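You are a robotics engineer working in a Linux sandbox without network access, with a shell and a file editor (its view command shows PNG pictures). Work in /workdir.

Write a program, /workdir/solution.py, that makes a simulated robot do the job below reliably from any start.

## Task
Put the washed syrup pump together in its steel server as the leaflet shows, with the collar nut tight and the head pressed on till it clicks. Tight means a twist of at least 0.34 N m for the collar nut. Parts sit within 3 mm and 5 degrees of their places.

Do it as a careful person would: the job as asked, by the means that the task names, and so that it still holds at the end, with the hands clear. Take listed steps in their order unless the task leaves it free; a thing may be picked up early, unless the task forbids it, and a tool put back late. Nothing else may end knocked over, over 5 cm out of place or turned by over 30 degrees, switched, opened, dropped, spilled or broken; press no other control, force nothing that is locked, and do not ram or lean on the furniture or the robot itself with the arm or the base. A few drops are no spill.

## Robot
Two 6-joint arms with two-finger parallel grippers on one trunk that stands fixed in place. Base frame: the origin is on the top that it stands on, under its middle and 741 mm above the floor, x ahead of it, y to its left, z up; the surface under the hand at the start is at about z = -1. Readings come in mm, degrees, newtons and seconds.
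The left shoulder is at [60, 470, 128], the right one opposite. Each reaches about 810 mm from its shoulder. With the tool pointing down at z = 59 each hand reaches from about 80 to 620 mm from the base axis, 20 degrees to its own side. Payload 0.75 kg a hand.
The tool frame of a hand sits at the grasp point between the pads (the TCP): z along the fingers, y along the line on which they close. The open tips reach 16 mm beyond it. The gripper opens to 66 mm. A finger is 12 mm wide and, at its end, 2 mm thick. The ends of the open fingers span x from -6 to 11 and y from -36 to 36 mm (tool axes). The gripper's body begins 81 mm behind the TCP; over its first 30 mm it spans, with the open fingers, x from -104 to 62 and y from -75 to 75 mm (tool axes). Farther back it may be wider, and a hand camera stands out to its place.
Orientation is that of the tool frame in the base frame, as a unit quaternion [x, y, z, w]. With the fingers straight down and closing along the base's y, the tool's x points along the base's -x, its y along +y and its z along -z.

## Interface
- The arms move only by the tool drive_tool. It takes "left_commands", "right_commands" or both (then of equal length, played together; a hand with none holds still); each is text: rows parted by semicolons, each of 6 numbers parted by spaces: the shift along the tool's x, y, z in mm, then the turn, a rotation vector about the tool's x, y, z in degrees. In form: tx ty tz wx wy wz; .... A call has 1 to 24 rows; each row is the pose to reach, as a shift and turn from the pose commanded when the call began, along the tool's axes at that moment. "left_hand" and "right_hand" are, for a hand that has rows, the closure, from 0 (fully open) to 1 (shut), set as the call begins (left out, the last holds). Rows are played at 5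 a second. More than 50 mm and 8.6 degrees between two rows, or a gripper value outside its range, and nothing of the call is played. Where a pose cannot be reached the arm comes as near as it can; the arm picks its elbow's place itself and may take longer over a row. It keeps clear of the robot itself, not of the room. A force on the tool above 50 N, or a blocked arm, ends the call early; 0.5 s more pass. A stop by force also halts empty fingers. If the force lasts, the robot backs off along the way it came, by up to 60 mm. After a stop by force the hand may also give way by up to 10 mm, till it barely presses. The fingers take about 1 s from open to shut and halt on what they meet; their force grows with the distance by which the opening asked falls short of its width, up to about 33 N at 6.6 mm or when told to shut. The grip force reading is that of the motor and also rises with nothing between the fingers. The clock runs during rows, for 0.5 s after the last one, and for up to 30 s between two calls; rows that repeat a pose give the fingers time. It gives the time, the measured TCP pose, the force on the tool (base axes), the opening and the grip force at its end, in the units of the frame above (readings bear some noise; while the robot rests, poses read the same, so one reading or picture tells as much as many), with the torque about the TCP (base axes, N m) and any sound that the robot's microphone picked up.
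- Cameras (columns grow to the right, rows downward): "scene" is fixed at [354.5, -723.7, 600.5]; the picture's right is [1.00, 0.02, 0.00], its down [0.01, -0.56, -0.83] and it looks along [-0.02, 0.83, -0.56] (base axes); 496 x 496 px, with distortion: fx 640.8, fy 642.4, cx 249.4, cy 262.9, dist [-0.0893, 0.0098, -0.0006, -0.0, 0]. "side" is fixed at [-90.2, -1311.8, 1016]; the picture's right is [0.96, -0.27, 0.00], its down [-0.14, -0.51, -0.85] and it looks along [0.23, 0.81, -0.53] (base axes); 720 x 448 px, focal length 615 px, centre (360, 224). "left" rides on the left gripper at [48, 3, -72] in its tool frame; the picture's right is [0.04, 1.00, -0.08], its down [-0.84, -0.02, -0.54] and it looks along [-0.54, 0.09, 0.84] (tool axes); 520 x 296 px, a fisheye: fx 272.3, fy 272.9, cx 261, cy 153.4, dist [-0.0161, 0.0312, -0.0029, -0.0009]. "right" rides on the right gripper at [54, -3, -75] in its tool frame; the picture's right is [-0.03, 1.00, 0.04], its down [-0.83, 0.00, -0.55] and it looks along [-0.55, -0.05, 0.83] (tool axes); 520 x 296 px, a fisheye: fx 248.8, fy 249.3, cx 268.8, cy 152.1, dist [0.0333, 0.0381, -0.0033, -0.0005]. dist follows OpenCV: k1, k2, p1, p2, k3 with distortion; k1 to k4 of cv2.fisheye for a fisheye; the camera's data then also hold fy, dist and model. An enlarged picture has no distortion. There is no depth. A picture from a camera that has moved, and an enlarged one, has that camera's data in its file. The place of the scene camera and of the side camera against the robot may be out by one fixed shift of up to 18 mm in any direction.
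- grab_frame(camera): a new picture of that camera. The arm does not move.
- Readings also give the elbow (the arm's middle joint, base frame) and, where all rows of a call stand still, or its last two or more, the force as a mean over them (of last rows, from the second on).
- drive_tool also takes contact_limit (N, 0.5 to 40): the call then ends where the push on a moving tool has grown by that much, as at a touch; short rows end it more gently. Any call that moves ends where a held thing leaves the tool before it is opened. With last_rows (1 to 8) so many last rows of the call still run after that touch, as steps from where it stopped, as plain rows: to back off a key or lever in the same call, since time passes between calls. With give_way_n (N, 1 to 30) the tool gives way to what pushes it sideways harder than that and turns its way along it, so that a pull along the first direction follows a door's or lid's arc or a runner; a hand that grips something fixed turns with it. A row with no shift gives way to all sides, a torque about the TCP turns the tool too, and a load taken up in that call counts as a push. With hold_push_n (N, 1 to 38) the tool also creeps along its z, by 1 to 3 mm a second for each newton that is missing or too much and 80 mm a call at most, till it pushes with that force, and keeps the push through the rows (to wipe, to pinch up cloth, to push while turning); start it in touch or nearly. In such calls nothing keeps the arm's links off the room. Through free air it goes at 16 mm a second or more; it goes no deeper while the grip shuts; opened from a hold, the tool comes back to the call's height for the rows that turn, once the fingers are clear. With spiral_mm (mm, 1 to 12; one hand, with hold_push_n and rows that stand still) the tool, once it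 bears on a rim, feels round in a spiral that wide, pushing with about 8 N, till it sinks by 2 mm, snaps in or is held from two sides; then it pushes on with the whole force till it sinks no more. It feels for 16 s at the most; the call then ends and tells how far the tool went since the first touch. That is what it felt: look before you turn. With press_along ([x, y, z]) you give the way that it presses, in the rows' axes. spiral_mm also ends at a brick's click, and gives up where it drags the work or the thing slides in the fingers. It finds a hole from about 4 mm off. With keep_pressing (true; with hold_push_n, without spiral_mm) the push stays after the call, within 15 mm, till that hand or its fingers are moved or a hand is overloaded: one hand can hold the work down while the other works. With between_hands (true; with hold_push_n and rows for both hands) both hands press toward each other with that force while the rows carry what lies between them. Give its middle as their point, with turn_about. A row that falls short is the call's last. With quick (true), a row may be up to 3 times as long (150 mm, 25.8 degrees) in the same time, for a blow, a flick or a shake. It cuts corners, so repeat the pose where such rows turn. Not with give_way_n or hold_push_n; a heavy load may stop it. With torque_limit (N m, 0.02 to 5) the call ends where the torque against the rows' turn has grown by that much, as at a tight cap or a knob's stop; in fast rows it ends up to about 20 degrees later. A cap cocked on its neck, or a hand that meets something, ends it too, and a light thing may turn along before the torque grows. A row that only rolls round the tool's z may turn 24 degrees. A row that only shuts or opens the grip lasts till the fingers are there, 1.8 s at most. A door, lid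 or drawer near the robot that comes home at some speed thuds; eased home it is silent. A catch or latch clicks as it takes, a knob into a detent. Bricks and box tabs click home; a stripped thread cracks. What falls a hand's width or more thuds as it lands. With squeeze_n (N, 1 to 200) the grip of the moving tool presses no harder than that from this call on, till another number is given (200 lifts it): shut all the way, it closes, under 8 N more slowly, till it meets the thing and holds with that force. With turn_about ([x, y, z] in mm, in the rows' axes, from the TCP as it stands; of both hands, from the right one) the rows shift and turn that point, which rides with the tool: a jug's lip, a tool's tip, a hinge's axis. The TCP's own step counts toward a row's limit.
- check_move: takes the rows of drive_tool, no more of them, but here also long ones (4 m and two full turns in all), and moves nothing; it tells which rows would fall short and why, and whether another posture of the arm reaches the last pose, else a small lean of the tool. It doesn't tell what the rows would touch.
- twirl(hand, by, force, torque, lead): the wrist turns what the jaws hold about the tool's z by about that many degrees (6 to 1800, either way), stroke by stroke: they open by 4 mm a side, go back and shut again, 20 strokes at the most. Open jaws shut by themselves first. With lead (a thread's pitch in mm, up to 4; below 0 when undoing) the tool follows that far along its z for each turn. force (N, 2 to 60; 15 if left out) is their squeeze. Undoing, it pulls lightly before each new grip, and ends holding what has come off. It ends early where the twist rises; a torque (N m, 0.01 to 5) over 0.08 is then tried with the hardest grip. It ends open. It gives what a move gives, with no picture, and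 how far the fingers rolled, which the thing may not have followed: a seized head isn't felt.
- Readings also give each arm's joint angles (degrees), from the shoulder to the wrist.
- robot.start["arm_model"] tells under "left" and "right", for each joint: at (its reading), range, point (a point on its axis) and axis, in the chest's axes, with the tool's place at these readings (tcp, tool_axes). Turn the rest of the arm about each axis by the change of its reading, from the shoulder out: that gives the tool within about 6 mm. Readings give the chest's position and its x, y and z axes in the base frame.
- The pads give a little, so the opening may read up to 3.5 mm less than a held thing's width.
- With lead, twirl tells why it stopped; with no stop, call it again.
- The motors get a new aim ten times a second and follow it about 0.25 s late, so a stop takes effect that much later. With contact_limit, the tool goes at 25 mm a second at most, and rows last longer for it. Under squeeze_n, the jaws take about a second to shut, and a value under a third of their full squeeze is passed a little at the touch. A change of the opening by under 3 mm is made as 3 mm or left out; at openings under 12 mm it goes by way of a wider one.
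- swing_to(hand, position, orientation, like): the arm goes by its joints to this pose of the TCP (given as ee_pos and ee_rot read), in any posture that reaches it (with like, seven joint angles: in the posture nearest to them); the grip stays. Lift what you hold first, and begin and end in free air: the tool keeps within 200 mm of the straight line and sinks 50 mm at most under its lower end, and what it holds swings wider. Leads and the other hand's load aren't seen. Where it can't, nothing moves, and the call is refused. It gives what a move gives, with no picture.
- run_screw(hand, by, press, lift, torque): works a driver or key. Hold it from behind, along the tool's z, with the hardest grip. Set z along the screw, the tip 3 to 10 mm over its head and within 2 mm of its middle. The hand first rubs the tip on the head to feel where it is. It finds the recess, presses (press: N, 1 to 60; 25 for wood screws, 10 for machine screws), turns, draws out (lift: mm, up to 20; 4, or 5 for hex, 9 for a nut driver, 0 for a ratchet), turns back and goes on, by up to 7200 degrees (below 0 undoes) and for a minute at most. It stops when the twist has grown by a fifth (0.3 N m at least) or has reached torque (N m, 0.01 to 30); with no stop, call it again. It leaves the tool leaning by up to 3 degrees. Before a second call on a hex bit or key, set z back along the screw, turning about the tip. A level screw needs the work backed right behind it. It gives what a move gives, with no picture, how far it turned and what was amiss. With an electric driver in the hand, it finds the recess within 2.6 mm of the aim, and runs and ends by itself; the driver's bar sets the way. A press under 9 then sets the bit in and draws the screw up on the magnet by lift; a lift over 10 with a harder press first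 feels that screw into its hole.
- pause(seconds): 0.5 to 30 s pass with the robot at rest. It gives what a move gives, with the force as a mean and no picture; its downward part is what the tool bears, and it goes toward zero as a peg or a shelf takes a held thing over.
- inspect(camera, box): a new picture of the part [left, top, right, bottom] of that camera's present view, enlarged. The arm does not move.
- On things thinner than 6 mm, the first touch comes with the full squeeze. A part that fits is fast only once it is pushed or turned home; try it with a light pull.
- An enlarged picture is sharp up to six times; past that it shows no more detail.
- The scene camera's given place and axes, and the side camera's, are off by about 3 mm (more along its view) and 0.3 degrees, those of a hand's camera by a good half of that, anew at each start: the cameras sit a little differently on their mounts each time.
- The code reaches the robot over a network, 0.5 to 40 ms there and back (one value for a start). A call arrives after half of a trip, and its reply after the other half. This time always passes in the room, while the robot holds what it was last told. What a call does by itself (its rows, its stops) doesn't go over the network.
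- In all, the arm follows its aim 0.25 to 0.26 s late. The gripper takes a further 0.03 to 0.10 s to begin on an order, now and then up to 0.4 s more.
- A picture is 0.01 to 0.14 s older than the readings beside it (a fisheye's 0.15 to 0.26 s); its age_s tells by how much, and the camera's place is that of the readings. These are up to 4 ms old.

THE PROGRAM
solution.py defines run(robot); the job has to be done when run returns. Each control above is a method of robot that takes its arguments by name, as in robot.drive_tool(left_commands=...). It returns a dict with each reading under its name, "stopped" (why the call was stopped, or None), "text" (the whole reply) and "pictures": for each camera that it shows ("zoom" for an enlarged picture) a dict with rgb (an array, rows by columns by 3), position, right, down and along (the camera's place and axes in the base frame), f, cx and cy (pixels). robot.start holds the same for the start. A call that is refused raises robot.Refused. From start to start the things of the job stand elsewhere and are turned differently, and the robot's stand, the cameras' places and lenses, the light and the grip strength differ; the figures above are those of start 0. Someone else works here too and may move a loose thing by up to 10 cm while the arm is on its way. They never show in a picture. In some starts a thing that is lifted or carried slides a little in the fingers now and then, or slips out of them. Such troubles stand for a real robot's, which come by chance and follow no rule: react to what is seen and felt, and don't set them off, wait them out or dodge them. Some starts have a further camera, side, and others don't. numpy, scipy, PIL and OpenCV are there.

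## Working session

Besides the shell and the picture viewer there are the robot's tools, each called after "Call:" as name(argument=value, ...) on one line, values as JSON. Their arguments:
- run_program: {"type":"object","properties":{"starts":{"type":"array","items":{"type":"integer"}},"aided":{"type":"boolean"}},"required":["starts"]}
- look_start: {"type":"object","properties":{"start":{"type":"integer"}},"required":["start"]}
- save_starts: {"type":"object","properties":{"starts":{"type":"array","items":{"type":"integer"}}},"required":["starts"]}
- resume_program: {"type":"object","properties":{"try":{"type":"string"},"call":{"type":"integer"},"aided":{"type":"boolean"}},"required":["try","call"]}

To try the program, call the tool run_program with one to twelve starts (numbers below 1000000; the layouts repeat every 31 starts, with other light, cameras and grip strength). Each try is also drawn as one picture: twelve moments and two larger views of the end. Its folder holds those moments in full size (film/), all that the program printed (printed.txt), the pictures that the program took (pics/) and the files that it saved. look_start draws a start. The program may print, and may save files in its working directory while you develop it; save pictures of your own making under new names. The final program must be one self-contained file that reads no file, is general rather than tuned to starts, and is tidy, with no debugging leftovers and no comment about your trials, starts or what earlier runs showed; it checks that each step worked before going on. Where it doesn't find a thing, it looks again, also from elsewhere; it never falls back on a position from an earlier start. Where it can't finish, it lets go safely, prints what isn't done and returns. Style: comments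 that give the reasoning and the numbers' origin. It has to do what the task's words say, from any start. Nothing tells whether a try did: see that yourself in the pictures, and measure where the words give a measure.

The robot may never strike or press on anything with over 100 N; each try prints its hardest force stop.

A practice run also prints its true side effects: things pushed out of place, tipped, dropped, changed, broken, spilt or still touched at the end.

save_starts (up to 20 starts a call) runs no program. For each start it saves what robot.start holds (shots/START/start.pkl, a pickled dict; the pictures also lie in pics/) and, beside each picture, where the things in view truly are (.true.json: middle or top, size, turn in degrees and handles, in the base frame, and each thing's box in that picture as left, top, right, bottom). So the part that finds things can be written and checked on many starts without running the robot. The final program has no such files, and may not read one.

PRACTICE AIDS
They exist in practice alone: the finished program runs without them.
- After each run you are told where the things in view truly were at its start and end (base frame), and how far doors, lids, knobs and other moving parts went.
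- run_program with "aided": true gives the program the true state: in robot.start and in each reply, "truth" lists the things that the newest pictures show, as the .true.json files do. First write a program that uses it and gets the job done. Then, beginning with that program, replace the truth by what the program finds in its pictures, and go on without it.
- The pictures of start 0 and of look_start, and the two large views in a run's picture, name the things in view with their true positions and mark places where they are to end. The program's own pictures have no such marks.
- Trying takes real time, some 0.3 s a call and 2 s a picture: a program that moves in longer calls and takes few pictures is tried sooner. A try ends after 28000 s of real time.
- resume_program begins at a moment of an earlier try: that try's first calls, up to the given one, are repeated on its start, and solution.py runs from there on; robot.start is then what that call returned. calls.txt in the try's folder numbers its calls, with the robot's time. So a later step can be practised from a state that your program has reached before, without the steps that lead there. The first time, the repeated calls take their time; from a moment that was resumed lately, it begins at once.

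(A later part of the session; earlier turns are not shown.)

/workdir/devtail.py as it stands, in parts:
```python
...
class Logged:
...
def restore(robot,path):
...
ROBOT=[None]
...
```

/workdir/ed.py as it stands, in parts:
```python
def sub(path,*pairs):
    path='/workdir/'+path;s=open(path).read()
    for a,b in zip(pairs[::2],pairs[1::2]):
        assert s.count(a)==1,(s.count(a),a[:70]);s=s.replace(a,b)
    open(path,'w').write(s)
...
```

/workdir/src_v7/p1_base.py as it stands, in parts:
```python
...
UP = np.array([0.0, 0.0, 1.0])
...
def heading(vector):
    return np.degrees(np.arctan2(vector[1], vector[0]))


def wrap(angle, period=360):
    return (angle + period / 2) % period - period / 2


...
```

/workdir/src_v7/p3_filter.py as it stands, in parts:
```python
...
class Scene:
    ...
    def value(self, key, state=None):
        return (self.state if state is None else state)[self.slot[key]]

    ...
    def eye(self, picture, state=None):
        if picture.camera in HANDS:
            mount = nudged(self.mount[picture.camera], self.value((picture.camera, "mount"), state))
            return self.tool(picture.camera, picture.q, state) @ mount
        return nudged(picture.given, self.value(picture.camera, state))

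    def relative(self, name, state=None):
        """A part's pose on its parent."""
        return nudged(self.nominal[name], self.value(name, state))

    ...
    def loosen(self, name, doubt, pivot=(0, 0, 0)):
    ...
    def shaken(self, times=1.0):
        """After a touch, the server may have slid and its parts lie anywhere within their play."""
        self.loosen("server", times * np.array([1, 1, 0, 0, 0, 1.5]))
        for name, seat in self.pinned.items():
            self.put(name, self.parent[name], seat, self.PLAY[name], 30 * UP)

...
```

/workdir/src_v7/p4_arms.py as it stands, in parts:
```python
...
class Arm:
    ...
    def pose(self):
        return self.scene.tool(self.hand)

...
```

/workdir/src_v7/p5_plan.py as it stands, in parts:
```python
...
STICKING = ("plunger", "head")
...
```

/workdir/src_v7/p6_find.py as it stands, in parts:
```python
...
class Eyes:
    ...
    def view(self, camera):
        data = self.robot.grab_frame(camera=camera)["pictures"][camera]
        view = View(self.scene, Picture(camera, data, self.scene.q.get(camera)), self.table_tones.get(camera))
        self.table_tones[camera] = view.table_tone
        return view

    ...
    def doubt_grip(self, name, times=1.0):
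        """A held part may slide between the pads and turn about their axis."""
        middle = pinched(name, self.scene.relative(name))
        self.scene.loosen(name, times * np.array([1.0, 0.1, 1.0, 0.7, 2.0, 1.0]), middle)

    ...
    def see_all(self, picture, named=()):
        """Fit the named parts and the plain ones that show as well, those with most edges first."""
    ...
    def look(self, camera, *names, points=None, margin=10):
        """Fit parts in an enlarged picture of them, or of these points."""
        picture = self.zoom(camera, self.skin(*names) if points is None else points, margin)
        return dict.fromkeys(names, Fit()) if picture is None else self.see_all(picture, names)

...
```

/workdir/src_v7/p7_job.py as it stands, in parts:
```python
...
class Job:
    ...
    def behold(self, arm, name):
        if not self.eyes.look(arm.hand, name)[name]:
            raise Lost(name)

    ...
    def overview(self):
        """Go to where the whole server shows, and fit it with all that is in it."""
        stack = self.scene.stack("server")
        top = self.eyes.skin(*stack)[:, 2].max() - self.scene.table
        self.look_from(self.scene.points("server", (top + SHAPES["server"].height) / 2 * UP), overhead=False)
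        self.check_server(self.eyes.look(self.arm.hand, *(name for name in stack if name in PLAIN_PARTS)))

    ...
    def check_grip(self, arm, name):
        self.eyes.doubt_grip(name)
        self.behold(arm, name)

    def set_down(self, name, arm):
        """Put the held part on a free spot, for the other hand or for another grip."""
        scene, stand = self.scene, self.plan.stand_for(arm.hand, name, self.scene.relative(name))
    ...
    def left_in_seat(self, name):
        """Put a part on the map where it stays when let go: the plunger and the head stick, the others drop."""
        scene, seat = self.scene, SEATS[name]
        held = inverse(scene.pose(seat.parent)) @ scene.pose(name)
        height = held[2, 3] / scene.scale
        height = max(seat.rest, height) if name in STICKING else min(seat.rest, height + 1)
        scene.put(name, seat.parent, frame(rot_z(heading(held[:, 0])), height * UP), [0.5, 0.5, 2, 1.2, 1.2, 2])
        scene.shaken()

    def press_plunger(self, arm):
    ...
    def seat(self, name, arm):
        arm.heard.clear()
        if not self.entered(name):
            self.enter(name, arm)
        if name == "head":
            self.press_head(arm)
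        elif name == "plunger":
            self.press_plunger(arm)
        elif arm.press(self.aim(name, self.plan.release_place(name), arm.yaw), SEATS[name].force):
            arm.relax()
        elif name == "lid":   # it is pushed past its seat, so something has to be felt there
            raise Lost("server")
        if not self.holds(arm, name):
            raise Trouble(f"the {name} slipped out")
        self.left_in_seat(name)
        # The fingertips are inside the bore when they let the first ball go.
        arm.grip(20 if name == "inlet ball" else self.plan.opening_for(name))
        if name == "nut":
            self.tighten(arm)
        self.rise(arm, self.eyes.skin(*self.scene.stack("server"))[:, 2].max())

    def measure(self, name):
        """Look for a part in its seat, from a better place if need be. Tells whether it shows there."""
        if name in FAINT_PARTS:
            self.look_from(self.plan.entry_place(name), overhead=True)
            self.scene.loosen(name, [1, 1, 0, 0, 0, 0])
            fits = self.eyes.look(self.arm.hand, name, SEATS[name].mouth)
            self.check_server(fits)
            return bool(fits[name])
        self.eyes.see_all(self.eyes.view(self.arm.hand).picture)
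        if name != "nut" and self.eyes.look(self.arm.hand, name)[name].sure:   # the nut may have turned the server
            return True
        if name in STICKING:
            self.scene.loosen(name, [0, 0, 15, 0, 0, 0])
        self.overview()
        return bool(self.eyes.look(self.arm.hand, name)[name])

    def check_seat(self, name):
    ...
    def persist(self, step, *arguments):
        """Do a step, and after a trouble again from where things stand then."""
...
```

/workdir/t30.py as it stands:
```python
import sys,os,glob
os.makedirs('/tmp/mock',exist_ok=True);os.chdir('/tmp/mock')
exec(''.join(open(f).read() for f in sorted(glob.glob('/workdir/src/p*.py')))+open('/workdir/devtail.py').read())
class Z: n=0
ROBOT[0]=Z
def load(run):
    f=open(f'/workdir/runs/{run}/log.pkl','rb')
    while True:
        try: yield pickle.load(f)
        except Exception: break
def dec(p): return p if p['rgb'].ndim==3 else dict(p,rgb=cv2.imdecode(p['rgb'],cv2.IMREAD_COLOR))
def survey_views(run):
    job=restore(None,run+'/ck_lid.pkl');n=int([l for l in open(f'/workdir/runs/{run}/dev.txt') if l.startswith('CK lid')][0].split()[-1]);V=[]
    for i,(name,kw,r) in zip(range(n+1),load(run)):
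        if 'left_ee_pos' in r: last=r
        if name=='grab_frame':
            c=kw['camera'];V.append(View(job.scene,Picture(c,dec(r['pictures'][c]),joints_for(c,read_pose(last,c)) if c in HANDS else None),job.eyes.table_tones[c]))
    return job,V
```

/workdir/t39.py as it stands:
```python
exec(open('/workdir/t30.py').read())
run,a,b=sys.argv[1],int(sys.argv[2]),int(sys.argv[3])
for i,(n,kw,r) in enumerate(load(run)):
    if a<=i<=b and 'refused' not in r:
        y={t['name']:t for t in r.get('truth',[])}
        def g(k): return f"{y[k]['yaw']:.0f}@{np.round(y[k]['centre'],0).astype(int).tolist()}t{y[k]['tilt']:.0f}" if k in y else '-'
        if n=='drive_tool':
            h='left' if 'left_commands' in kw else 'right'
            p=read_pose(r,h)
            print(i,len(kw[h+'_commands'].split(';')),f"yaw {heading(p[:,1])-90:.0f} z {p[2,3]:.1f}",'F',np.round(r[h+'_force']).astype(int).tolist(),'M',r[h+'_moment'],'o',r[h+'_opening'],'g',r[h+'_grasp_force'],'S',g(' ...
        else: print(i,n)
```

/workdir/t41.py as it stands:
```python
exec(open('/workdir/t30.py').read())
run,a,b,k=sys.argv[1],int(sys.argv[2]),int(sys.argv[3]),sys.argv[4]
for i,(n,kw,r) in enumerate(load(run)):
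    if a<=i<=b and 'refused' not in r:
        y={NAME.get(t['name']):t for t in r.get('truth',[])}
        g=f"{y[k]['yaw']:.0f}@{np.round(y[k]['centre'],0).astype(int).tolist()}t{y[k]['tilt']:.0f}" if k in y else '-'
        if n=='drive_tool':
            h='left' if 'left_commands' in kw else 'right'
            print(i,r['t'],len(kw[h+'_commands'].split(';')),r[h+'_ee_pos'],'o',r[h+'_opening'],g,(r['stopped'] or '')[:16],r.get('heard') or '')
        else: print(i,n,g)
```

```bash
cd /workdir && grep -E "regrip_nut|measure nut|overview|ser:" runs/043_start131/dev.txt | tail -22 | cut -c1-200; python3 t39.py 043_start131 836 895 | grep -v -E "inspect|grab" | cut -c1-170 | awk 'NR%3==0'; python3 t41.py 043_start131 836 895 head | awk 'NR%3==0' | cut -c1-120
```

```text
  #281 l hea:86/166/0.6 cyl:65/153/0.7 plu:71/151/1.9 ser:100/29/2.1
  #328 r plu:84/197/0.8 cyl:79/161/1.2 lid:81/68/4.6 ser:93/61/1.7
  #329 r cyl:78/161/0.7 plu:73/135/1.2 ser:96/57/0.4 lid:72/50/1.8
  #330 r plu:84/197/0.7 cyl:82/146/0.7 ser:94/87/2.5 lid:54/69/1.7
#458 regrip_nut z 23.8 off [-0.11  0.24] tilt 0.3 yaw -31.5 server 7.5 open 53.7 
#467 regrip_nut z 24.1 off [-0.04  0.21] tilt 0.1 yaw -31.5 server 7.5 open 52.1 
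#476 regrip_nut z 23.6 off [-0.18  0.12] tilt 0.2 yaw -31.5 server 7.5 open 54.0 
#492 regrip_nut z 23.4 off [-0.16  0.06] tilt 0.1 yaw -31.5 server 7.5 open 52.1 
#506 regrip_nut z 23.1 off [-0.05  0.04] tilt 0.2 yaw -31.5 server 7.5 open 54.0 
#522 regrip_nut z 22.6 off [0.08 0.15] tilt 0.1 yaw -31.5 server 7.6 open 52.4 
#538 regrip_nut z 22.1 off [-0.09  0.13] tilt 0.1 yaw -31.5 server 7.5 open 54.0 
#550 regrip_nut z 21.7 off [0.04 0.06] tilt 0.1 yaw -31.5 server 7.5 open 52.1 
#561 regrip_nut z 21.4 off [0.06 0.12] tilt 0.1 yaw -31.5 server 7.5 open 54.0 
#571 regrip_nut z 21.0 off [-0.19  0.02] tilt 0.1 yaw -31.5 server 7.5 open 52.1 
#587 regrip_nut z 20.6 off [-0.02  0.13] tilt 0.2 yaw -31.5 server 7.5 open 54.0 
#598 regrip_nut z 20.1 off [0.13 0.08] tilt 0.2 yaw -31.5 server 7.5 open 52.1 
#608 regrip_nut z 19.6 off [-0.02  0.07] tilt 0.1 yaw -31.5 server 7.5 open 54.0 
#622 regrip_nut z 19.5 off [0.05 0.11] tilt 0.1 yaw -31.5 server 7.2 open 53.7 
  #666 r plu:80/104/1.4 nut:93/59/1.2 ser:95/41/0.4
  #670 r ser:89/134/1.7 nut:93/125/1.6 plu:93/100/1.2 lid:0/0/0.0! cyl:0/0/0.0!
#670 overview  
#671 measure nut True z 19.2 off [0.1  0.15] tilt 0.2 yaw -31.5 
838 2 yaw 29 z 204.8 F [3, 3, 7] M [-0.15, 0.12, -0.03] o 43.2 g 31.8 S 97@[456, -26, 40]t0 L 7 N -19@[456, -26, 113]t0  
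842 2 yaw 29 z 202.0 F [0, 0, 16] M [-0.21, 0.28, -0.07] o 43.2 g 32.0 S 97@[456, -26, 40]t0 L 7 N -19@[456, -26, 113]t0  
845 2 yaw 30 z 201.7 F [-4, -5, 12] M [0.17, -0.08, 0.06] o 43.2 g 32.1 S 97@[456, -26, 40]t0 L 7 N -19@[456, -26, 113]t0  
848 2 yaw 29 z 201.4 F [2, 4, 20] M [-0.09, 0.17, -0.03] o 43.2 g 31.4 S 97@[456, -26, 40]t0 L 7 N -19@[456, -26, 113]t0  
851 2 yaw 29 z 196.8 F [-5, -5, 19] M [0.16, -0.03, 0.01] o 43.2 g 31.8 S 97@[456, -26, 40]t0 L 7 N -19@[456, -26, 113]t0  snap
856 5 yaw 31 z 198.2 F [-4, -6, -3] M [0.1, -0.09, 0.07] o 63.2 g 0.0 S 97@[456, -26, 40]t0 L 7 N -19@[455, -26, 113]t0  
861 2 yaw 30 z 248.9 F [3, 5, 2] M [-0.09, 0.09, -0.01] o 63.2 g 0.1 S 97@[456, -26, 40]t0 L 7 N -19@[455, -26, 113]t0  
864 6 yaw 29 z 296.1 F [-6, -9, -5] M [0.06, -0.11, 0.01] o 65.9 g 0.0 S 97@[456, -26, 40]t0 L 7 N -19@[455, -26, 113]t0  
867 4 yaw 36 z 262.9 F [4, 6, 2] M [-0.07, 0.04, -0.01] o 62.9 g 0.0 S 97@[456, -26, 40]t0 L 7 N -19@[455, -26, 113]t0  
874 5 yaw 36 z 207.1 F [1, 2, 2] M [-0.12, 0.07, -0.07] o 62.9 g 0.1 S 97@[456, -26, 40]t0 L 7 N -19@[455, -26, 113]t0  
877 4 yaw 37 z 198.0 F [-5, -7, -3] M [0.11, -0.11, 0.04] o 62.9 g 0.0 S 97@[456, -26, 40]t0 L 7 N -19@[455, -26, 113]t0  
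880 4 yaw 37 z 197.4 F [-1, -1, 0] M [0.0, 0.06, 0.0] o 62.9 g 0.0 S 97@[456, -26, 40]t0 L 7 N -19@[455, -26, 113]t0  
886 5 yaw 32 z 199.4 F [-2, -4, -2] M [0.08, -0.06, 0.08] o 62.6 g 0.0 S 97@[456, -26, 40]t0 L 7 N -19@[455, -27, 113]t0  
891 2 yaw 32 z 245.9 F [5, 8, 4] M [-0.14, 0.08, -0.08] o 62.6 g 0.0 S 97@[456, -26, 40]t0 L 7 N -19@[455, -27, 113]t0  
894 21 yaw -22 z 297.0 F [3, -1, 3] M [-0.05, -0.11, 0.0] o 65.6 g 0.0 S 97@[456, -26, 40]t0 L 7 N -19@[455, -27, 113]t0  
838 1153.2 2 [457.9, -19.9, 204.8] o 43.2 105@[481, -18, 186]t0  
841 1155.4 2 [458.0, -19.1, 203.4] o 43.2 105@[482, -18, 185]t1  
844 1158.2 2 [457.5, -18.8, 201.8] o 43.2 105@[482, -17, 184]t1  
847 1160.9 2 [457.3, -20.2, 201.5] o 43.2 105@[481, -19, 183]t1  
850 1163.7 2 [457.7, -20.2, 201.0] o 43.2 105@[481, -19, 183]t1  
853 inspect 105@[480, -20, 179]t1
856 1169.7 5 [455.6, -21.6, 198.2] o 63.2 106@[478, -20, 178]t1  
859 grab_frame 106@[478, -20, 178]t1
862 1175.4 4 [456.5, -22.7, 248.9] o 63.2 106@[478, -20, 178]t1  
865 1180.5 5 [452.0, -31.6, 292.6] o 62.9 106@[478, -20, 178]t1  
868 grab_frame 106@[478, -20, 178]t1
871 inspect 106@[478, -20, 178]t1
874 1188.2 5 [450.8, -24.9, 207.1] o 62.9 106@[478, -20, 178]t1  
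877 1192.2 4 [454.9, -21.9, 198.0] o 62.9 106@[478, -20, 178]t1  
880 1196.1 4 [453.9, -22.8, 197.4] o 62.9 106@[478, -20, 178]t1  
883 inspect 106@[478, -21, 179]t1
886 1201.8 5 [454.6, -24.4, 199.4] o 62.6 102@[479, -23, 178]t0  
889 grab_frame 102@[479, -23, 178]t0
892 1207.6 5 [453.6, -26.2, 240.8] o 65.6 102@[479, -23, 178]t0  
895 1215.7 4 [277.3, -575.9, 296.2] o 65.6 102@[479, -23, 178]t0  
```

```bash
cd /workdir && cat src/p3_filter.py
```

```text
# ---------------------------------------------------------------------------------------------
# The filter: where everything is, and how wrong the arms and cameras read
# ---------------------------------------------------------------------------------------------

PARTS = ("server", "lid", "cylinder", "inlet ball", "spring", "plunger", "nut", "ring",
         "outlet ball", "head")   # in the leaflet's order


def shape_of(name):
    return SHAPES[name.split()[-1]]


class Fit:
    """How well a part's outline lay on a picture: the share of its samples that met an edge."""

    def __init__(self, share=0.0, samples=0, surprise=0.0, state=None, spread=None, shape=Shape):
        self.share, self.samples, self.surprise = share, samples, surprise
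        self.state, self.spread = state, spread
        # It takes less to correct a part where it is expected than to tell it from all other things.
        self.fair = bool(samples >= 20 and share >= 0.75 * shape.SURE and surprise < 5)
        self.sure = bool(samples >= 50 and share >= shape.SURE and surprise < 5)

    def __bool__(self):
        return self.fair


class Scene:
    """An extended Kalman filter over small corrections to all poses."""

    # Standard deviations. Those of the cameras and arms follow the task's description.
    ARM_DOUBT = {"joints": [0.8, 1, 1, 3, 3, 3], "sag": [0.8] * 3, "base": [7] * 3 + [0.4] * 3,
                 "tip": [2.5] * 3, "local": [0.7] * 3 + [0.15] * 3, "mount": [1.3] * 3 + [0.2] * 3}
    LOCAL_RANGE = 150.0   # travel after which the unexplained rest of an arm's error is new
    # Play of the seated parts: shifts, and turns about a point 30 mm up, where the plunger is guided.
    PLAY = {"lid": [0.8, 0.8, 0, 0, 0, 0.5], "cylinder": [0.25, 0.25, 0.1, 0, 0, 0], "nut": [0.3, 0.3, 0.3, 0, 0, 0],
            "plunger": [0.3, 0.3, 0.6, 1.3, 1.3, 0], "ring": [0.5, 0.5, 0, 0, 0, 0]}

    def __init__(self, start):
        doubts = {"scale": [0.025], "table": [6.0], "scene": [9] * 3 + [0.3] * 3, "side": [9] * 3 + [0.3] * 3}
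        doubts.update({(hand, key): doubt for hand in HANDS for key, doubt in self.ARM_DOUBT.items()})
        doubts.update({name: [0] * 6 for name in PARTS})
        ends = np.cumsum([len(doubt) for doubt in doubts.values()])
        self.slot = {key: np.arange(end - len(doubt), end) for (key, doubt), end in zip(doubts.items(), ends)}
        self.state = np.zeros(ends[-1])
        self.state[self.slot["scale"]], self.state[self.slot["table"]] = 0.985, -4.0
        self.spread = np.diag(np.concatenate(list(doubts.values())) ** 2.0)
        self.parent, self.nominal = {}, {}   # a part rests on "table", on a part, or is in a hand
        self.pinned = {}
        self.q = {hand: joints_for(hand, read_pose(start, hand)) for hand in HANDS}
        self.opening = {hand: start[hand + "_opening"] for hand in HANDS}
        self.mount = {hand: inverse(read_pose(start, hand)) @ Picture(hand, start["pictures"][hand]).given
                      for hand in HANDS}
        self.random = np.random.default_rng(0)

    # ----- poses -----

    def value(self, key, state=None):
        return (self.state if state is None else state)[self.slot[key]]

    @property
    def scale(self):
        return self.value("scale")[0]

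    @property
    def table(self):
        return self.value("table")[0]

    def tool(self, hand, q=None, state=None):
        """Where the tool truly is when the motors read q."""
        q = self.q[hand] if q is None else q
        joints, sag, base, tip, local = (self.value((hand, key), state)
                                         for key in ("joints", "sag", "base", "tip", "local"))
        true = q + joints
        levers = np.sin(np.radians([q[1] + UPPER_ARM_SKEW, q[1] + q[2], q[1] + q[2] + q[4]]))
        true[[1, 2, 4]] += sag * levers
        foot = frame(position=SHOULDER[hand])
        return nudged(nudged(foot, base) @ inverse(foot) @ forward(hand, true) @ frame(position=tip), local)

    def joints_at(self, hand, pose):
        """The motor readings at which the tool is truly at the pose."""
        read = pose
        for _ in range(3):
            q = joints_for(hand, read)
            read = forward(hand, q) @ inverse(self.tool(hand, q)) @ pose
        return joints_for(hand, read)

    def eye(self, picture, state=None):
        if picture.camera in HANDS:
            mount = nudged(self.mount[picture.camera], self.value((picture.camera, "mount"), state))
            return self.tool(picture.camera, picture.q, state) @ mount
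        return nudged(picture.given, self.value(picture.camera, state))

    def relative(self, name, state=None):
        """A part's pose on its parent."""
        return nudged(self.nominal[name], self.value(name, state))

    def pose(self, name, state=None):
        if name in HANDS:
            return self.tool(name, state=state)
        pose, parent = self.relative(name, state), self.parent[name]
        if parent == "table":
            return shifted(pose, self.value("table", state) * UP)
        if parent not in HANDS:
            pose[:3, 3] *= self.value("scale", state)
        return self.pose(parent, state) @ pose

    def points(self, name, points):
        return apply(self.pose(name), self.scale * np.asarray(points, float))

    def stack(self, name):
        """A part and all that rests on it."""
        return [name] + [top for rider, parent in self.parent.items() if parent == name for top in self.stack(rider)]

    def held_by(self, hand):
        return next((name for name, parent in self.parent.items() if parent == hand), None)

    # ----- changes -----

    def put(self, name, parent, pose, doubt, pivot=(0, 0, 0)):
        """Place a part anew. Its doubts are shifts and turns about the pivot, in the parent's axes."""
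        slot = self.slot[name]
        self.parent[name], self.nominal[name] = parent, pose
        self.state[slot] = self.spread[slot, :] = self.spread[:, slot] = 0
        self.loosen(name, doubt, pivot)

    def loosen(self, name, doubt, pivot=(0, 0, 0)):
        modes = np.eye(6)
        lever = self.relative(name)[:3, :3] @ -np.asarray(pivot, float)
        modes[:3, 3:] = np.radians(np.cross(np.eye(3), lever).T)
        modes = modes * doubt
        if not shape_of(name).period:   # a round part's turn about its axis cannot be seen
            axis = self.relative(name)[:3, 2]
            modes[3:] -= np.outer(axis, axis @ modes[3:])
        self.spread[np.ix_(self.slot[name], self.slot[name])] += modes @ modes.T

    def pin(self, name, height):
        """From now on a part counts as lying square at this height on its parent, within its play."""
        yaw = heading(self.relative(name)[:, 0])
        self.pinned[name] = frame(rot_z(yaw - wrap(yaw, 90)), height * UP)
        self.shaken()

    def shaken(self, times=1.0):
        """After a touch, the server may have slid and its parts lie anywhere within their play."""
        self.loosen("server", times * np.array([1, 1, 0, 0, 0, 1.5]))
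        for name, seat in self.pinned.items():
            self.put(name, self.parent[name], seat, self.PLAY[name], 30 * UP)

    def doubt_arm(self, hand, times):
        slot = self.slot[hand, "local"]
        self.spread[slot, slot] += np.square(times * np.array(self.ARM_DOUBT["local"]))

    def forget(self, name):
        self.parent.pop(name, None)

    def swap(self, one, other):
        for entries in (self.slot, self.parent, self.nominal):
            entries.update({b: entries.pop(a) for a, b in ((one, other), (other, one)) if a in entries})

    def snapshot(self):
        return self.state.copy(), self.spread.copy(), dict(self.parent), dict(self.nominal)

    def revert(self, snapshot):
        self.state, self.spread, self.parent, self.nominal = (item.copy() for item in snapshot)

    def moved(self, hand, q):
        """Take a new reading. The farther the arm went, the less its local error is known."""
        step = step_between(forward(hand, self.q[hand]), forward(hand, q))
        kept = np.exp(-(norm(step[:3]) + 2 * norm(step[3:]) + 0.3) / self.LOCAL_RANGE)
        slot = self.slot[hand, "local"]
        self.state[slot] *= kept
        self.spread[slot, :] *= kept
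        self.spread[:, slot] *= kept
        self.spread[slot, slot] += (1 - kept ** 2) * np.square(self.ARM_DOUBT["local"])
        self.q[hand] = q

    # ----- pictures -----

    def in_camera(self, picture, name, state):
        """Pose in the camera's frame and scale of a part, or of a hand's fingers."""
        scale = 1.0 if name in HANDS else self.value("scale", state)[0]
        return inverse(self.eye(picture, state)) @ self.pose(name, state), scale

    def sensitivity(self, picture, name):
        """How that pose (6 rows) and scale (1 row) change with the state."""
        owners, link = {"scale", "table", picture.camera}, name
        while link is not None:
            owners.add(link)
            link = self.parent.get(link)
        pose, scale = self.in_camera(picture, name, self.state)
        rows = np.zeros((7, len(self.state)))
        for key, slot in self.slot.items():
            if (key[0] if isinstance(key, tuple) else key) in owners:
                for index in slot:
                    state = self.state.copy()
                    state[index] += 1e-3
                    other, other_scale = self.in_camera(picture, name, state)
                    rows[:, index] = np.r_[step_between(pose, other), other_scale / scale - 1] / 1e-3
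        return rows

    def hidden(self, picture, points, but=(), state=None):
        """Whether other parts or the camera's own fingers stand before points in the base frame."""
        eye = self.eye(picture, state)[:3, 3]
        hidden = np.zeros(len(points), bool)
        for other in self.parent:
            if other not in but:
                back = inverse(self.pose(other, state))
                hidden |= shape_of(other).hides(apply(back, eye) / self.scale,
                                                apply(back, points) / self.scale, Shape.SKIN)
        if picture.camera in HANDS and picture.camera not in but:
            back = inverse(self.tool(picture.camera, picture.q, state))
            hidden |= fingers_hide(apply(back, eye), apply(back, points), self.opening[picture.camera])
        return hidden

    def looks_of(self, name):
        if name.endswith("ball") and self.parent[name] != "table":
            return SHAPES["lifted ball"]
        return SHAPES["neck"] if name == "lid" and name in self.pinned else shape_of(name)

    def samples(self, picture, name, state):
        """The visible edge samples in the camera's frame: origin, points, normals, curve numbers."""
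        pose, scale = self.in_camera(picture, name, state)
        if name in HANDS:
            points, tangents, curves = finger_edges(self.opening[name])
        else:
            points, tangents, curves = self.looks_of(name).edges(inverse(pose)[:3, 3] / scale)
        points = apply(pose, scale * points)
        seen = picture.holds(picture.project(points))
        seen[seen] = ~self.hidden(picture, apply(self.eye(picture, state), points[seen]), (name,), state)
        points = points[seen]
        return pose[:3, 3], points, picture.normals(points, tangents[seen] @ pose[:3, :3].T), curves[seen]

    def coarse_step(self, picture, origin, points, normals, doubt):
        """The best of many poses drawn from the doubt, narrowed down round by round."""
        pick = self.random.permutation(len(points))[:130]
        points, normals = points[pick], normals[pick]
        values, vectors = np.linalg.eigh(doubt)
        root = vectors * np.sqrt(np.maximum(values, 0))
        # Order the modes by how far they move the outline, in pixels.
        _, reach, modes = np.linalg.svd(pixel_rates(picture, origin, points).reshape(-1, 7) @ root,
                                        full_matrices=False)
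        reach, root = reach / np.sqrt(len(points)), root @ modes.T
        if reach[0] < 0.8:
            return np.zeros(7)
        tolerance = max(2.0, reach[0] / 6)
        draws = 1.4 * self.random.standard_normal((int(np.clip(150 * reach[0], 600, 5000)), 7))
        for _ in range(int(np.log(tolerance / 1.5) / np.log(1.5)) + 3):
            steps = draws @ root.T
            turns = Rotation.from_rotvec(steps[:, 3:6], degrees=True).as_matrix() * (1 + steps[:, 6, None, None])
            pixels = picture.project((points - origin) @ turns.transpose(0, 2, 1) + origin + steps[:, None, :3])
            score = (np.exp(-0.5 * (picture.edge_distance(pixels, normals) / tolerance) ** 2).mean(axis=1)
                     - 0.004 * (draws ** 2).sum(axis=1))
            best = draws[np.argsort(-score)[:60]]
            jitter = np.minimum(0.5, 0.8 * tolerance / (reach + 1e-9))
            draws = np.vstack([best, best.repeat(20, axis=0) + jitter * self.random.standard_normal((1200, 7))])
            tolerance = max(1.3, tolerance / 1.5)
        return root @ best[0]

    def fit(self, picture, name):
        """Lay a part's outline on the picture, without changing the filter yet."""
        origin, points, normals, _ = self.samples(picture, name, self.state)
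        if len(points) < 20:
            return Fit()
        rows = self.sensitivity(picture, name)
        cross = self.spread @ rows.T
        doubt = rows @ cross
        units = np.array([1, 1, 1, 1, 1, 1, 0.01])
        weight = np.linalg.inv(doubt + np.diag(1e-6 * units ** 2))
        state = self.state + cross @ weight @ self.coarse_step(picture, origin, points, normals, doubt)
        shape = Shape if name in HANDS else shape_of(name)
        rough = shape.ROUGH * picture.data["f"] / np.median(norm(points, axis=1))
        for reach in max(1.3, 1.3 * rough) * np.array([3.0, 2.3, 1.9, 1.55, 1.55]):
            origin, points, normals, curves = self.samples(picture, name, state)
            if len(points) < 20:
                return Fit()
            offsets, found = picture.nearest_edge(picture.project(points), normals, reach)
            rates = np.einsum("ni,nik->nk", normals, pixel_rates(picture, origin, points))
            # A curve errs as a whole (by its roughness and 0.4 px of blur), so however many
            # samples it has, it counts as six at most.
            weights = found * np.minimum(1, 6 / np.bincount(curves)[curves]) / (0.4 ** 2 + rough ** 2)
            weights = weights / (1 + (2.5 * offsets / reach) ** 2)
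            information = rates.T @ (weights[:, None] * rates)
            gain = cross @ np.linalg.inv(np.eye(7) + information @ doubt)
            state = self.state + gain @ (rates.T @ (weights * offsets) + information @ rows @ (state - self.state))
        step = rows @ (state - self.state)
        spread = self.spread - gain @ information @ cross.T
        return Fit(np.mean(found & (abs(offsets) < reach / 1.55)), len(points), np.sqrt(step @ weight @ step),
                   state, (spread + spread.T) / 2, shape)

    def fit_any_turn(self, picture, name):
        """The best fit from eight turns about the part's axis. The part is left at that turn."""
        spin, fits = np.zeros(len(self.state)), []
        spin[self.slot[name][3:]] = self.relative(name)[:3, 2]
        others = np.eye(len(spin)) - np.outer(spin, spin)
        self.spread = others @ self.spread @ others + 20 ** 2 * np.outer(spin, spin)
        for _ in range(8):
            self.nominal[name] = self.nominal[name] @ frame(rot_z(45))
            fits.append((self.fit(picture, name), self.nominal[name]))
        best, self.nominal[name] = max(fits, key=lambda pair: (bool(pair[0]), pair[0].share))
        return best

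    def see(self, picture, name, surprise=5.0):
        """Fit a part and learn from it, if it lies within so many deviations of its expected place."""
        # The spring's coils look alike, so the last picture may have got its turn wrong.
        any_turn = name == "spring" and self.parent[name] not in HANDS
        fit = (self.fit_any_turn if any_turn else self.fit)(picture, name)
        if fit and fit.surprise < surprise:
            self.state, self.spread = fit.state, fit.spread
        return fit

    def middle_in(self, picture, name):
        """The pixel of a part's middle, and how it changes with the state."""
        pose, scale = self.in_camera(picture, name, self.state)
        middle = apply(pose, [scale * shape_of(name).height / 2 * UP])
        rates = pixel_rates(picture, pose[:3, 3], middle)[0]
        return picture.project(middle)[0], rates @ self.sensitivity(picture, name)

    def doubt_in(self, picture, name):
        """By how many pixels a part may lie off its expected place in a picture."""
        rows = self.middle_in(picture, name)[1]
        return np.sqrt(np.trace(rows @ self.spread @ rows.T))

    def sighted(self, picture, name, pixel):
        """What follows if a part's middle shows at this pixel, give or take two."""
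        expected, rows = self.middle_in(picture, name)
        cross, miss = self.spread @ rows.T, pixel - expected
        weight = np.linalg.inv(rows @ cross + 2.0 ** 2 * np.eye(2))
        return Fit(surprise=np.sqrt(miss @ weight @ miss), state=self.state + cross @ weight @ miss,
                   spread=self.spread - cross @ weight @ cross.T)


def pixel_rates(picture, origin, points):
    """Pixel motion of points per mm of shift, degree of turn and unit of growth about the origin."""
    arms = points - origin
    motions = [*np.eye(3), *(np.radians(np.cross(axis, arms)) for axis in np.eye(3)), arms]
    pixels = picture.project(points)
    return np.stack([(picture.project(points + 1e-3 * motion) - pixels) / 1e-3 for motion in motions], -1)
```

```bash
cd /workdir && cat > t50.py <<'E'
"""believed less true server yaw at the checkpoints; final head yaw believed and true"""
exec(open('/workdir/t30.py').read())
import re
for run in sys.argv[1:]:
    dev=open(f'/workdir/runs/{run}/dev.txt').read()
    ck={m[0]:int(m[1]) for m in re.findall(r'CK (\w+) call (\d+)',dev)}
    T={};y={}
    for i,(n,kw,r) in enumerate(load(run)):
        for t in r.get('truth',[]): y[t['name']]=t['yaw']
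        T[i]=dict(y)
    out=[]
    for k in('nut','ring','outletball','head'):
        if k not in ck: continue
        j=restore(None,f'{run}/ck_{k}.pkl');s=j.scene;sl=s.slot['server'][5]
        out.append(f"{k[:3]} {wrap(heading(s.pose('server')[:,0])-T[ck[k]]['syrup server'],90):5.1f}±{np.sqrt(s.spread[sl,sl]):.1f}")
    b=re.findall(r'check_seat head .*? yaw (\S+)',dev)
    print(run,*out,'| head believed',b[-1:] ,'true',wrap(y['pump head']-y['syrup server'],90))
E
python3 t50.py $(ls runs | grep -E '^04[13]') 2>&1 | cut -c1-200; awk '/^#622/{f=1} /^CK head/{f=0} f' runs/043_start131/dev.txt | grep -E "ser:|lid:|CK|twist" | cut -c1-160
```

```text
041_start101 nut   0.3±1.5 rin   0.3±1.5 out   0.6±1.5 hea  -1.7±2.3 | head believed ['-1.7'] true -1.0
041_start102 nut   0.3±1.5 rin  -0.1±1.5 out  -0.0±1.5 hea  -1.9±2.4 | head believed ['0.0'] true 0.0
041_start104 nut  -0.6±2.0 rin   0.7±1.5 out   0.3±2.3 hea   0.1±1.5 | head believed ['-0.6'] true 0.0
041_start105 nut   0.2±1.5 rin   0.2±1.5 out   0.2±1.5 hea  -0.5±2.1 | head believed ['0.2'] true 1.0
041_start65 nut   0.9±1.5 rin   0.6±1.5 out   0.8±1.5 hea   0.9±1.5 | head believed ['0.7'] true 1.0
041_start67 nut  -0.1±1.5 rin   0.4±1.5 out   0.4±1.5 hea   0.6±1.5 | head believed ['0.5'] true 0.0
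041_start94 nut   0.6±2.1 rin   0.6±1.5 out  -1.7±3.7 hea   0.5±2.1 | head believed ['0.4'] true 2.0
041_start95 nut  -0.3±6.4 rin  -0.1±1.5 out  -1.6±2.5 hea  -0.4±1.5 | head believed ['0.2'] true 0.0
041_start99 | head believed [] true 4.0
043_start124 nut   0.9±2.1 rin   0.6±1.5 out   0.7±1.5 hea  -0.5±2.5 | head believed ['-0.1'] true 0.0
043_start128 nut  -0.4±1.5 rin  -0.4±1.5 out  -0.4±1.5 hea   0.3±2.5 | head believed ['-0.5'] true 2.0
043_start131 nut   0.3±2.1 rin  -0.1±1.5 out  -2.7±2.4 hea  -0.2±2.1 | head believed ['0.3'] true 5.0
043_start134 nut  -0.0±1.5 rin  -0.5±1.5 out  -0.6±1.5 hea  -1.0±2.1 | head believed ['-0.1'] true 0.0
043_start137 nut   0.4±6.5 rin  -0.3±1.5 out  -0.4±1.5 hea  -1.3±2.0 | head believed ['-0.2'] true -1.0
043_start138 nut   1.2±1.5 rin  -2.1±1.5 out  -0.2±1.5 hea  -0.4±1.9 | head believed ['-0.4'] true -2.0
043_start139 nut   0.7±1.5 rin  -0.4±1.5 out  -0.3±1.5 hea   0.7±2.1 | head believed ['0.1'] true -1.0
043_start141 nut   5.9±2.5 rin  -0.7±1.5 out  -0.8±1.5 hea  -0.7±2.5 | head believed ['0.2'] true -1.0
043_start142 nut   0.5±2.1 rin  -0.0±1.5 out   0.1±1.5 hea   1.3±2.3 | head believed ['0.4'] true 1.0
#659 twist_home M [-0.19, 0.31, 0.04] 
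  #666 r plu:80/104/1.4 nut:93/59/1.2 ser:95/41/0.4
  #670 r ser:89/134/1.7 nut:93/125/1.6 plu:93/100/1.2 lid:0/0/0.0! cyl:0/0/0.0!
CK ring call 671
#690 take ring right open 28.6 lean/twist [26.5 57.7] mid [ 4.18  0.07 11.42] 
CK outletball call 756
#773 take outlet ball right open 11.3 lean/twist [  20.8 -105.9] mid [ 2.03  0.05 13.7 ] 
```

```bash
cd /workdir && sed -n '/^class Eyes/,$p' src/p6_find.py
```

```text
class Eyes:
    """Takes the pictures and feeds them to the filter."""

    def __init__(self, robot, scene):
        self.robot, self.scene, self.table_tones = robot, scene, {}
        self.lenses = {camera: Picture(camera, data) for camera, data in robot.start["pictures"].items()}
        for hand in HANDS:
            scene.see(self.lenses[hand], hand)   # the fingers tell how the camera sits on its bracket

    def view(self, camera):
        data = self.robot.grab_frame(camera=camera)["pictures"][camera]
        view = View(self.scene, Picture(camera, data, self.scene.q.get(camera)), self.table_tones.get(camera))
        self.table_tones[camera] = view.table_tone
        return view

    def zoom(self, camera, points, margin=8):
        """An enlarged picture that holds these points, or None if the camera does not see them."""
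        lens = self.lenses[camera]
        pixels = lens.project(apply(inverse(self.scene.eye(lens)), points))
        pixels = pixels[lens.holds(pixels, -25)]
        if not len(pixels):
            return None
        middle = (pixels.min(axis=0) + pixels.max(axis=0)) / 2
        half = max(np.ptp(pixels, axis=0).max() / 2 + margin, lens.size[0] / 12)   # sharp up to six times
        low, high = np.maximum(middle - half, 0), np.minimum(middle + half, lens.size)
        reply = self.robot.inspect(camera=camera, box=[int(v) for v in (*low, *high)])
        return Picture(camera, reply["pictures"]["zoom"])

    def skin(self, *names):
        return np.vstack([self.scene.points(name, shape_of(name).skin) for name in names])

    def top_seen(self, hand, pose, name):
        """How many edge samples of a part's top the hand's camera would see from a pose."""
        scene, lens, now = self.scene, self.lenses[hand], self.scene.q[hand]
        scene.q[hand] = scene.joints_at(hand, pose)
        points = apply(scene.eye(lens), scene.samples(lens, name, scene.state)[1])
        scene.q[hand] = now
        return np.sum(points[:, 2] > self.skin(name)[:, 2].max() - 5)

    def doubt_grip(self, name, times=1.0):
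        """A held part may slide between the pads and turn about their axis."""
        middle = pinched(name, self.scene.relative(name))
        self.scene.loosen(name, times * np.array([1.0, 0.1, 1.0, 0.7, 2.0, 1.0]), middle)

    def insist(self, picture, name):
        """Fit a part. If it is not quite where expected, allow for a knock or a slide."""
        scene, before = self.scene, self.scene.snapshot()
        fit = scene.see(picture, name)
        if fit.sure or fit.samples < 50:
            return fit
        first = scene.snapshot()
        scene.revert(before)
        if scene.parent[name] in HANDS:
            self.doubt_grip(name, 4)
        elif scene.parent[name] == "table":
            scene.loosen(name, [6, 6, 0, 0, 0, 10])
        else:
            scene.loosen(name, [1, 1, 5, 2, 2, 5])
            scene.shaken(4)
        scene.doubt_arm(picture.camera, 3)
        second = scene.see(picture, name)
        if second.sure:
            return second
        scene.revert(first)
        return fit

    def see_all(self, picture, named=()):
        """Fit the named parts and the plain ones that show as well, those with most edges first."""
        scene = self.scene
        counts = {name: len(scene.samples(picture, name, scene.state)[1])
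                  for name in scene.parent if name in PLAIN_PARTS or name in named}
        return {name: self.insist(picture, name) if name in named else scene.see(picture, name, surprise=3.5)
                for name in sorted(counts, key=lambda name: (name in FAINT_PARTS, -counts[name]))
                if counts[name] >= 40 or name in named}

    def look(self, camera, *names, points=None, margin=10):
        """Fit parts in an enlarged picture of them, or of these points."""
        picture = self.zoom(camera, self.skin(*names) if points is None else points, margin)
        return dict.fromkeys(names, Fit()) if picture is None else self.see_all(picture, names)

    def server_stays(self, fits):
        """Whether these fits leave the server where the map has it. All the parts in it have a say."""
        fits = [fits[name] for name in self.scene.stack("server") if name in fits and name in PLAIN_PARTS]
        samples = sum(fit.samples for fit in fits)
        return samples < 60 or sum(fit.share * fit.samples for fit in fits) > 0.42 * samples

    def stands_in(self, picture, name):
        """Whether a part surely shows. Of the server, the parts in it count too."""
        scene = self.scene
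        if name in PLAIN_PARTS:
            return any(scene.see(picture, part).sure for part in scene.stack(name) if part in PLAIN_PARTS)
        # A bolt's head looks like a ball, but has no table close round it.
        view = View(scene, picture, self.table_tones[picture.camera])
        return (scene.see(picture, name).sure
                and view.shows(view.table, scene.points(name, circle(shape_of(name).girth + 4, 6))).mean() > 0.2)

    def confirm(self, view, name, pose, anew):
        """Check a sighting in an enlarged picture, and keep it if it holds."""
        scene, picture, before = self.scene, view.picture, self.scene.snapshot()
        middle = scene.scale * shape_of(name).height / 2 * UP
        pixel = view.pixels(apply(pose, middle))
        twins = [other for other, parent in scene.parent.items()
                 if other != name and parent == "table" and shape_of(other) is shape_of(name)]
        if any(scene.sighted(picture, twin, pixel).surprise < 3 for twin in twins):
            return False
        if anew:
            if name == "server" and name in scene.parent:   # keep its sides as they were counted
                turned = heading(scene.pose(name)[:, 0]) - heading(pose[:, 0])
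                pose = pose @ frame(rot_z(turned - wrap(turned, 90)))
            propped = 3.0 * (tilt_of(pose) > 60)   # a toppled part may lie with one end on something low
            doubt = [150, 150, propped, propped, propped, 5 if name in PLAIN_PARTS else 12]
            scene.put(name, "table", shifted(pose, -scene.table * UP), doubt, middle)
        guess = scene.sighted(picture, name, pixel)
        if guess.surprise < 4:
            scene.state, scene.spread = guess.state, guess.spread
            enlarged = self.zoom(picture.camera, self.skin(name))
            if enlarged is not None and self.stands_in(enlarged, name):
                return True
        scene.revert(before)
        return False

    def search(self, view, missing):
        """Look for the missing parts, and strike those found off the list. The others correct the map."""
        scene = self.scene
        for name in (*PLAIN_PARTS, *FAINT_PARTS):
            if name in missing:
                if any(self.confirm(view, name, pose, True) for _, pose in view.standing(name)):
                    missing.remove(name)
            elif name in PLAIN_PARTS and scene.parent.get(name) == "table":
                if not view.picture.holds(scene.middle_in(view.picture, name)[0]):
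                    continue
                if scene.doubt_in(view.picture, name) < 4:
                    scene.see(view.picture, name)
                else:
                    any(self.confirm(view, name, pose, False) for _, pose in view.standing(name))
```

```bash
cd /workdir && cat > t51.py <<'E'
"""replay the head step; believed yaws of server and head after each picture"""
exec(open('/workdir/t30.py').read())
import re
run=sys.argv[1]
n=int(re.findall(r'CK head call (\d+)',open(f'/workdir/runs/{run}/dev.txt').read())[0])
L=[r for i,(k,kw,r) in enumerate(load(run)) if i>=n]
class Rep:
    class Refused(Exception): pass
    start=L[0];i=0
    def __getattr__(s,k):
        def f(**kw):
            Rep.i+=1;r=dict(L[Rep.i])
            if r.get('pictures'): r['pictures']={c:dec(p) for c,p in r['pictures'].items()}
            return r
        return f
Logged.put=lambda *a:None;save=lambda *a:None
job=restore(Rep(),f'{run}/ck_head.pkl');ROBOT[0].n=n
def overlay(s,p,r,k):
    sl=s.slot['server'][5];y={t['name']:t['yaw'] for t in ROBOT[0].last.get('truth',[])}
    print(k,list(r),f"server {wrap(heading(s.pose('server')[:,0]),90):.1f}±{np.sqrt(s.spread[sl,sl]):.1f} head {wrap(heading(s.pose('head')[:,0]),90):.1f} true",[wrap(y.get(a,np.nan),90) for a in('syrup server','pump head')],s.value((p.camera,'joints')))
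job.persist(job.install,'head')
E
python3 t51.py 043_start131; python3 t51.py 043_start128
```

```text
801 ['head'] server 7.0±0.3 head -18.9 true [7.0, -19.0] [-0.78  0.19 -0.3   3.83  0.53  2.67]
803 ['head'] server 7.0±0.3 head -18.9 true [7.0, -19.0] [-0.78  0.18 -0.27  3.83  0.52  2.67]
810 ['head'] server 7.0±0.3 head -19.4 true [7.0, -19.0] [-0.78  0.18 -0.27  3.83  0.52  2.67]
814 ['head'] server 7.0±1.5 head 7.2 true [7.0, 14.0] [-0.78  0.18 -0.27  3.83  0.52  2.67]
815 ['head', 'plunger'] server 7.0±1.5 head 7.2 true [7.0, 14.0] [-0.78  0.19 -0.28  3.83  0.52  2.68]
816 ['head', 'plunger', 'ring'] server 8.2±1.5 head 7.0 true [7.0, 14.0] [-0.8   0.19 -0.28  3.83  0.53  2.68]
819 ['head', 'ring', 'plunger'] server 8.1±1.5 head 8.3 true [7.0, 15.0] [-0.8   0.18 -0.28  3.83  0.51  2.68]
828 ['head', 'ring', 'plunger'] server 7.9±1.5 head 8.2 true [7.0, 16.0] [-0.8   0.18 -0.28  3.83  0.51  2.68]
834 ['head', 'ring', 'plunger'] server 7.7±1.4 head 7.5 true [7.0, 15.0] [-0.8   0.18 -0.27  3.83  0.51  2.68]
839 ['head', 'ring', 'plunger'] server 7.7±1.4 head 7.5 true [7.0, 15.0] [-0.8   0.17 -0.26  3.83  0.51  2.68]
853 ['head'] server 7.7±1.4 head 7.0 true [7.0, 15.0] [-0.8   0.17 -0.26  3.83  0.51  2.68]
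854 ['head', 'ring'] server 7.7±1.4 head 7.0 true [7.0, 15.0] [-0.8   0.17 -0.26  3.83  0.52  2.68]
859 ['head'] server 11.9±1.5 head 15.7 true [7.0, 16.0] [-0.8   0.17 -0.25  3.83  0.52  2.68]
860 ['head'] server 11.4±1.4 head 16.0 true [7.0, 16.0] [-0.8   0.17 -0.25  3.83  0.51  2.68]
#860 None TROUBLE the head does not sit right
869 ['head', 'ring'] server 11.4±1.4 head 16.0 true [7.0, 16.0] [-0.8   0.17 -0.25  3.83  0.51  2.68]
871 ['head', 'ring'] server 11.4±1.4 head 16.0 true [7.0, 16.0] [-0.8   0.17 -0.26  3.83  0.51  2.68]
873 ['head'] server 11.4±1.4 head 16.0 true [7.0, 16.0] [-0.8   0.16 -0.26  3.83  0.52  2.68]
882 ['head'] server 11.4±1.4 head 14.6 true [7.0, 16.0] [-0.8   0.16 -0.26  3.83  0.52  2.68]
883 ['head'] server 11.4±1.4 head 15.8 true [7.0, 16.0] [-0.8   0.16 -0.26  3.83  0.52  2.68]
884 ['head', 'ring', 'nut'] server 11.4±1.4 head 15.8 true [7.0, 16.0] [-0.8   0.16 -0.25  3.83  0.52  2.68]
889 ['head'] server 11.9±1.5 head 11.9 true [7.0, 12.0] [-0.8   0.17 -0.25  3.83  0.51  2.68]
890 ['head'] server 11.5±1.5 head 11.9 true [7.0, 12.0] [-0.79  0.16 -0.25  3.83  0.51  2.68]
DONE calls 890 cpu 9 z 88.7 off [ 0.17 -0.87] tilt 0.2 yaw 0.3
708 ['head'] server -11.7±2.5 head -41.0 true [-12.0, -41.0] [ 0.62 -0.16 -0.22 -3.45 -0.05 -0.82]
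710 ['head'] server -11.7±2.5 head -41.0 true [-12.0, -41.0] [ 0.62 -0.16 -0.2  -3.45 -0.06 -0.81]
712 ['head'] server -11.7±2.5 head -41.0 true [-12.0, -41.0] [ 0.62 -0.16 -0.17 -3.45 -0.05 -0.82]
718 ['head'] server -11.7±2.5 head -40.9 true [-12.0, -41.0] [ 0.62 -0.16 -0.17 -3.45 -0.05 -0.81]
722 ['head'] server -11.7±2.9 head -11.3 true [-12.0, -11.0] [ 0.62 -0.16 -0.17 -3.45 -0.05 -0.81]
723 ['head', 'plunger', 'ring', 'nut'] server -11.7±2.9 head -11.3 true [-12.0, -11.0] [ 0.62 -0.16 -0.17 -3.45 -0.05 -0.82]
724 ['head', 'plunger', 'ring', 'nut'] server -10.7±2.8 head -11.3 true [-12.0, -11.0] [ 0.61 -0.16 -0.17 -3.45 -0.05 -0.81]
727 ['head', 'ring', 'plunger'] server -10.7±2.8 head -10.4 true [-12.0, -10.0] [ 0.61 -0.16 -0.17 -3.45 -0.05 -0.81]
735 ['head', 'ring', 'plunger'] server -10.5±2.8 head -10.5 true [-12.0, -10.0] [ 0.61 -0.15 -0.17 -3.45 -0.05 -0.81]
737 ['head', 'ring', 'plunger'] server -10.5±2.8 head -10.4 true [-12.0, -10.0] [ 0.61 -0.15 -0.17 -3.45 -0.05 -0.81]
742 ['head', 'ring'] server -10.5±2.8 head -10.4 true [-12.0, -10.0] [ 0.61 -0.15 -0.17 -3.45 -0.05 -0.81]
743 ['head', 'ring', 'nut'] server -11.0±2.8 head -10.5 true [-12.0, -10.0] [ 0.61 -0.15 -0.17 -3.45 -0.05 -0.81]
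748 ['head'] server -11.9±1.8 head -12.0 true [-12.0, -10.0] [ 0.61 -0.15 -0.17 -3.45 -0.05 -0.81]
749 ['head'] server -11.6±1.7 head -12.1 true [-12.0, -10.0] [ 0.61 -0.15 -0.17 -3.45 -0.05 -0.81]
DONE calls 749 cpu 7 z 87.7 off [-0.4 -0.2] tilt 0.4 yaw -0.5
```

```bash
cd /workdir && python3 - <<'E'
from ed import *
sub('src/p3_filter.py','''    def pin(self, name, height):
''','''    def doubt_turn(self, name, angle):
        """Take a part's turn about its own axis as unknown by this much, whatever was known before."""
        spin = np.zeros(len(self.state))
        spin[self.slot[name][3:]] = self.relative(name)[:3, 2]
        others = np.eye(len(spin)) - np.outer(spin, spin)
        self.spread = others @ self.spread @ others + angle ** 2 * np.outer(spin, spin)

    def pin(self, name, height):
''',
'''        spin, fits = np.zeros(len(self.state)), []
        spin[self.slot[name][3:]] = self.relative(name)[:3, 2]
        others = np.eye(len(spin)) - np.outer(spin, spin)
        self.spread = others @ self.spread @ others + 20 ** 2 * np.outer(spin, spin)
''','''        self.doubt_turn(name, 20)
        fits = []
''')
sub('src/p7_job.py','''        self.eyes.doubt_grip(name)
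        self.behold(arm, name)
''','''        self.eyes.doubt_grip(name)
        if name == "head":   # it rolls between the pads, and only its thin spout tells of that
            self.scene.doubt_turn(name, 6)
        self.behold(arm, name)
''',
'''height * UP), [0.5, 0.5, 2, 1.2, 1.2, 2])
        scene.shaken()
''','''height * UP), [0.5, 0.5, 2, 1.2, 1.2, 2])
        scene.shaken()
''',
'''        self.eyes.see_all(self.eyes.view(self.arm.hand).picture)
        if name != "nut" and self.eyes.look(self.arm.hand, name)[name].sure:   # the nut may have turned the server
            return True
        if name in STICKING:
            self.scene.loosen(name, [0, 0, 15, 0, 0, 0])
        self.overview()
        return bool(self.eyes.look(self.arm.hand, name)[name])
''','''        if name == "head":
            self.scene.doubt_turn(name, 8)
        self.eyes.see_all(self.eyes.view(self.arm.hand).picture)
        sure = name != "nut" and self.eyes.look(self.arm.hand, name)[name].sure   # the nut may have turned the server
        if name in STICKING and not sure:
            self.scene.loosen(name, [0, 0, 15, 0, 0, 0])
        if name == "head" or not sure:   # the spout is judged against the server's sides, so they have to show
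            self.overview()
        return sure or bool(self.eyes.look(self.arm.hand, name)[name])
''')
E
python3 t51.py 043_start131 2>&1 | head -8; grep -B4 -A1 "overview" runs/043_start138/dev.txt | cut -c1-150
```

```text
801 ['head'] server 7.0±0.3 head -18.9 true [7.0, -19.0] [-0.78  0.19 -0.3   3.83  0.53  2.67]
803 ['head'] server 7.0±0.3 head -18.9 true [7.0, -19.0] [-0.78  0.18 -0.27  3.83  0.52  2.67]
810 ['head'] server 7.0±0.3 head -19.4 true [7.0, -19.0] [-0.78  0.18 -0.27  3.83  0.52  2.67]
814 ['head'] server 7.0±1.5 head 14.3 true [7.0, 14.0] [-0.78  0.18 -0.27  3.83  0.52  2.67]
815 ['head', 'plunger'] server 7.0±1.5 head 14.3 true [7.0, 14.0] [-0.78  0.19 -0.28  3.83  0.52  2.68]
816 ['head', 'plunger', 'ring'] server 8.2±1.5 head 14.2 true [7.0, 14.0] [-0.8   0.19 -0.28  3.83  0.53  2.68]
819 ['head', 'ring', 'plunger'] server 8.0±1.5 head 15.7 true [7.0, 15.0] [-0.8   0.18 -0.28  3.83  0.51  2.68]
828 ['head', 'ring', 'plunger'] server 7.8±1.5 head 15.6 true [7.0, 16.0] [-0.8   0.18 -0.28  3.83  0.51  2.68]
#651 twist_home M [0.36, -0.07, 0.04] 
#657 seat nut  cpu8
  #658 l rin:69/122/1.0 plu:76/106/0.7 nut:91/75/3.0 ser:98/52/4.8
  #662 l nut:85/123/1.1 rin:71/108/2.1 ser:95/102/2.6 plu:97/102/2.1 cyl:0/0/0.0! lid:0/0/0.0!
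#662 overview  
  #663 l nut:85/124/1.3
--
#831 seat ring  
  #832 r plu:86/65/2.1
  #833 r plu:82/79/2.1 rin:0/0/0.0!
  #837 r nut:94/104/2.7 ser:100/102/2.0 rin:90/93/0.4 plu:90/89/2.1 lid:0/0/0.0! cyl:0/0/0.0!
#837 overview  
  #838 r rin:76/92/0.9 nut:75/84/1.3
```

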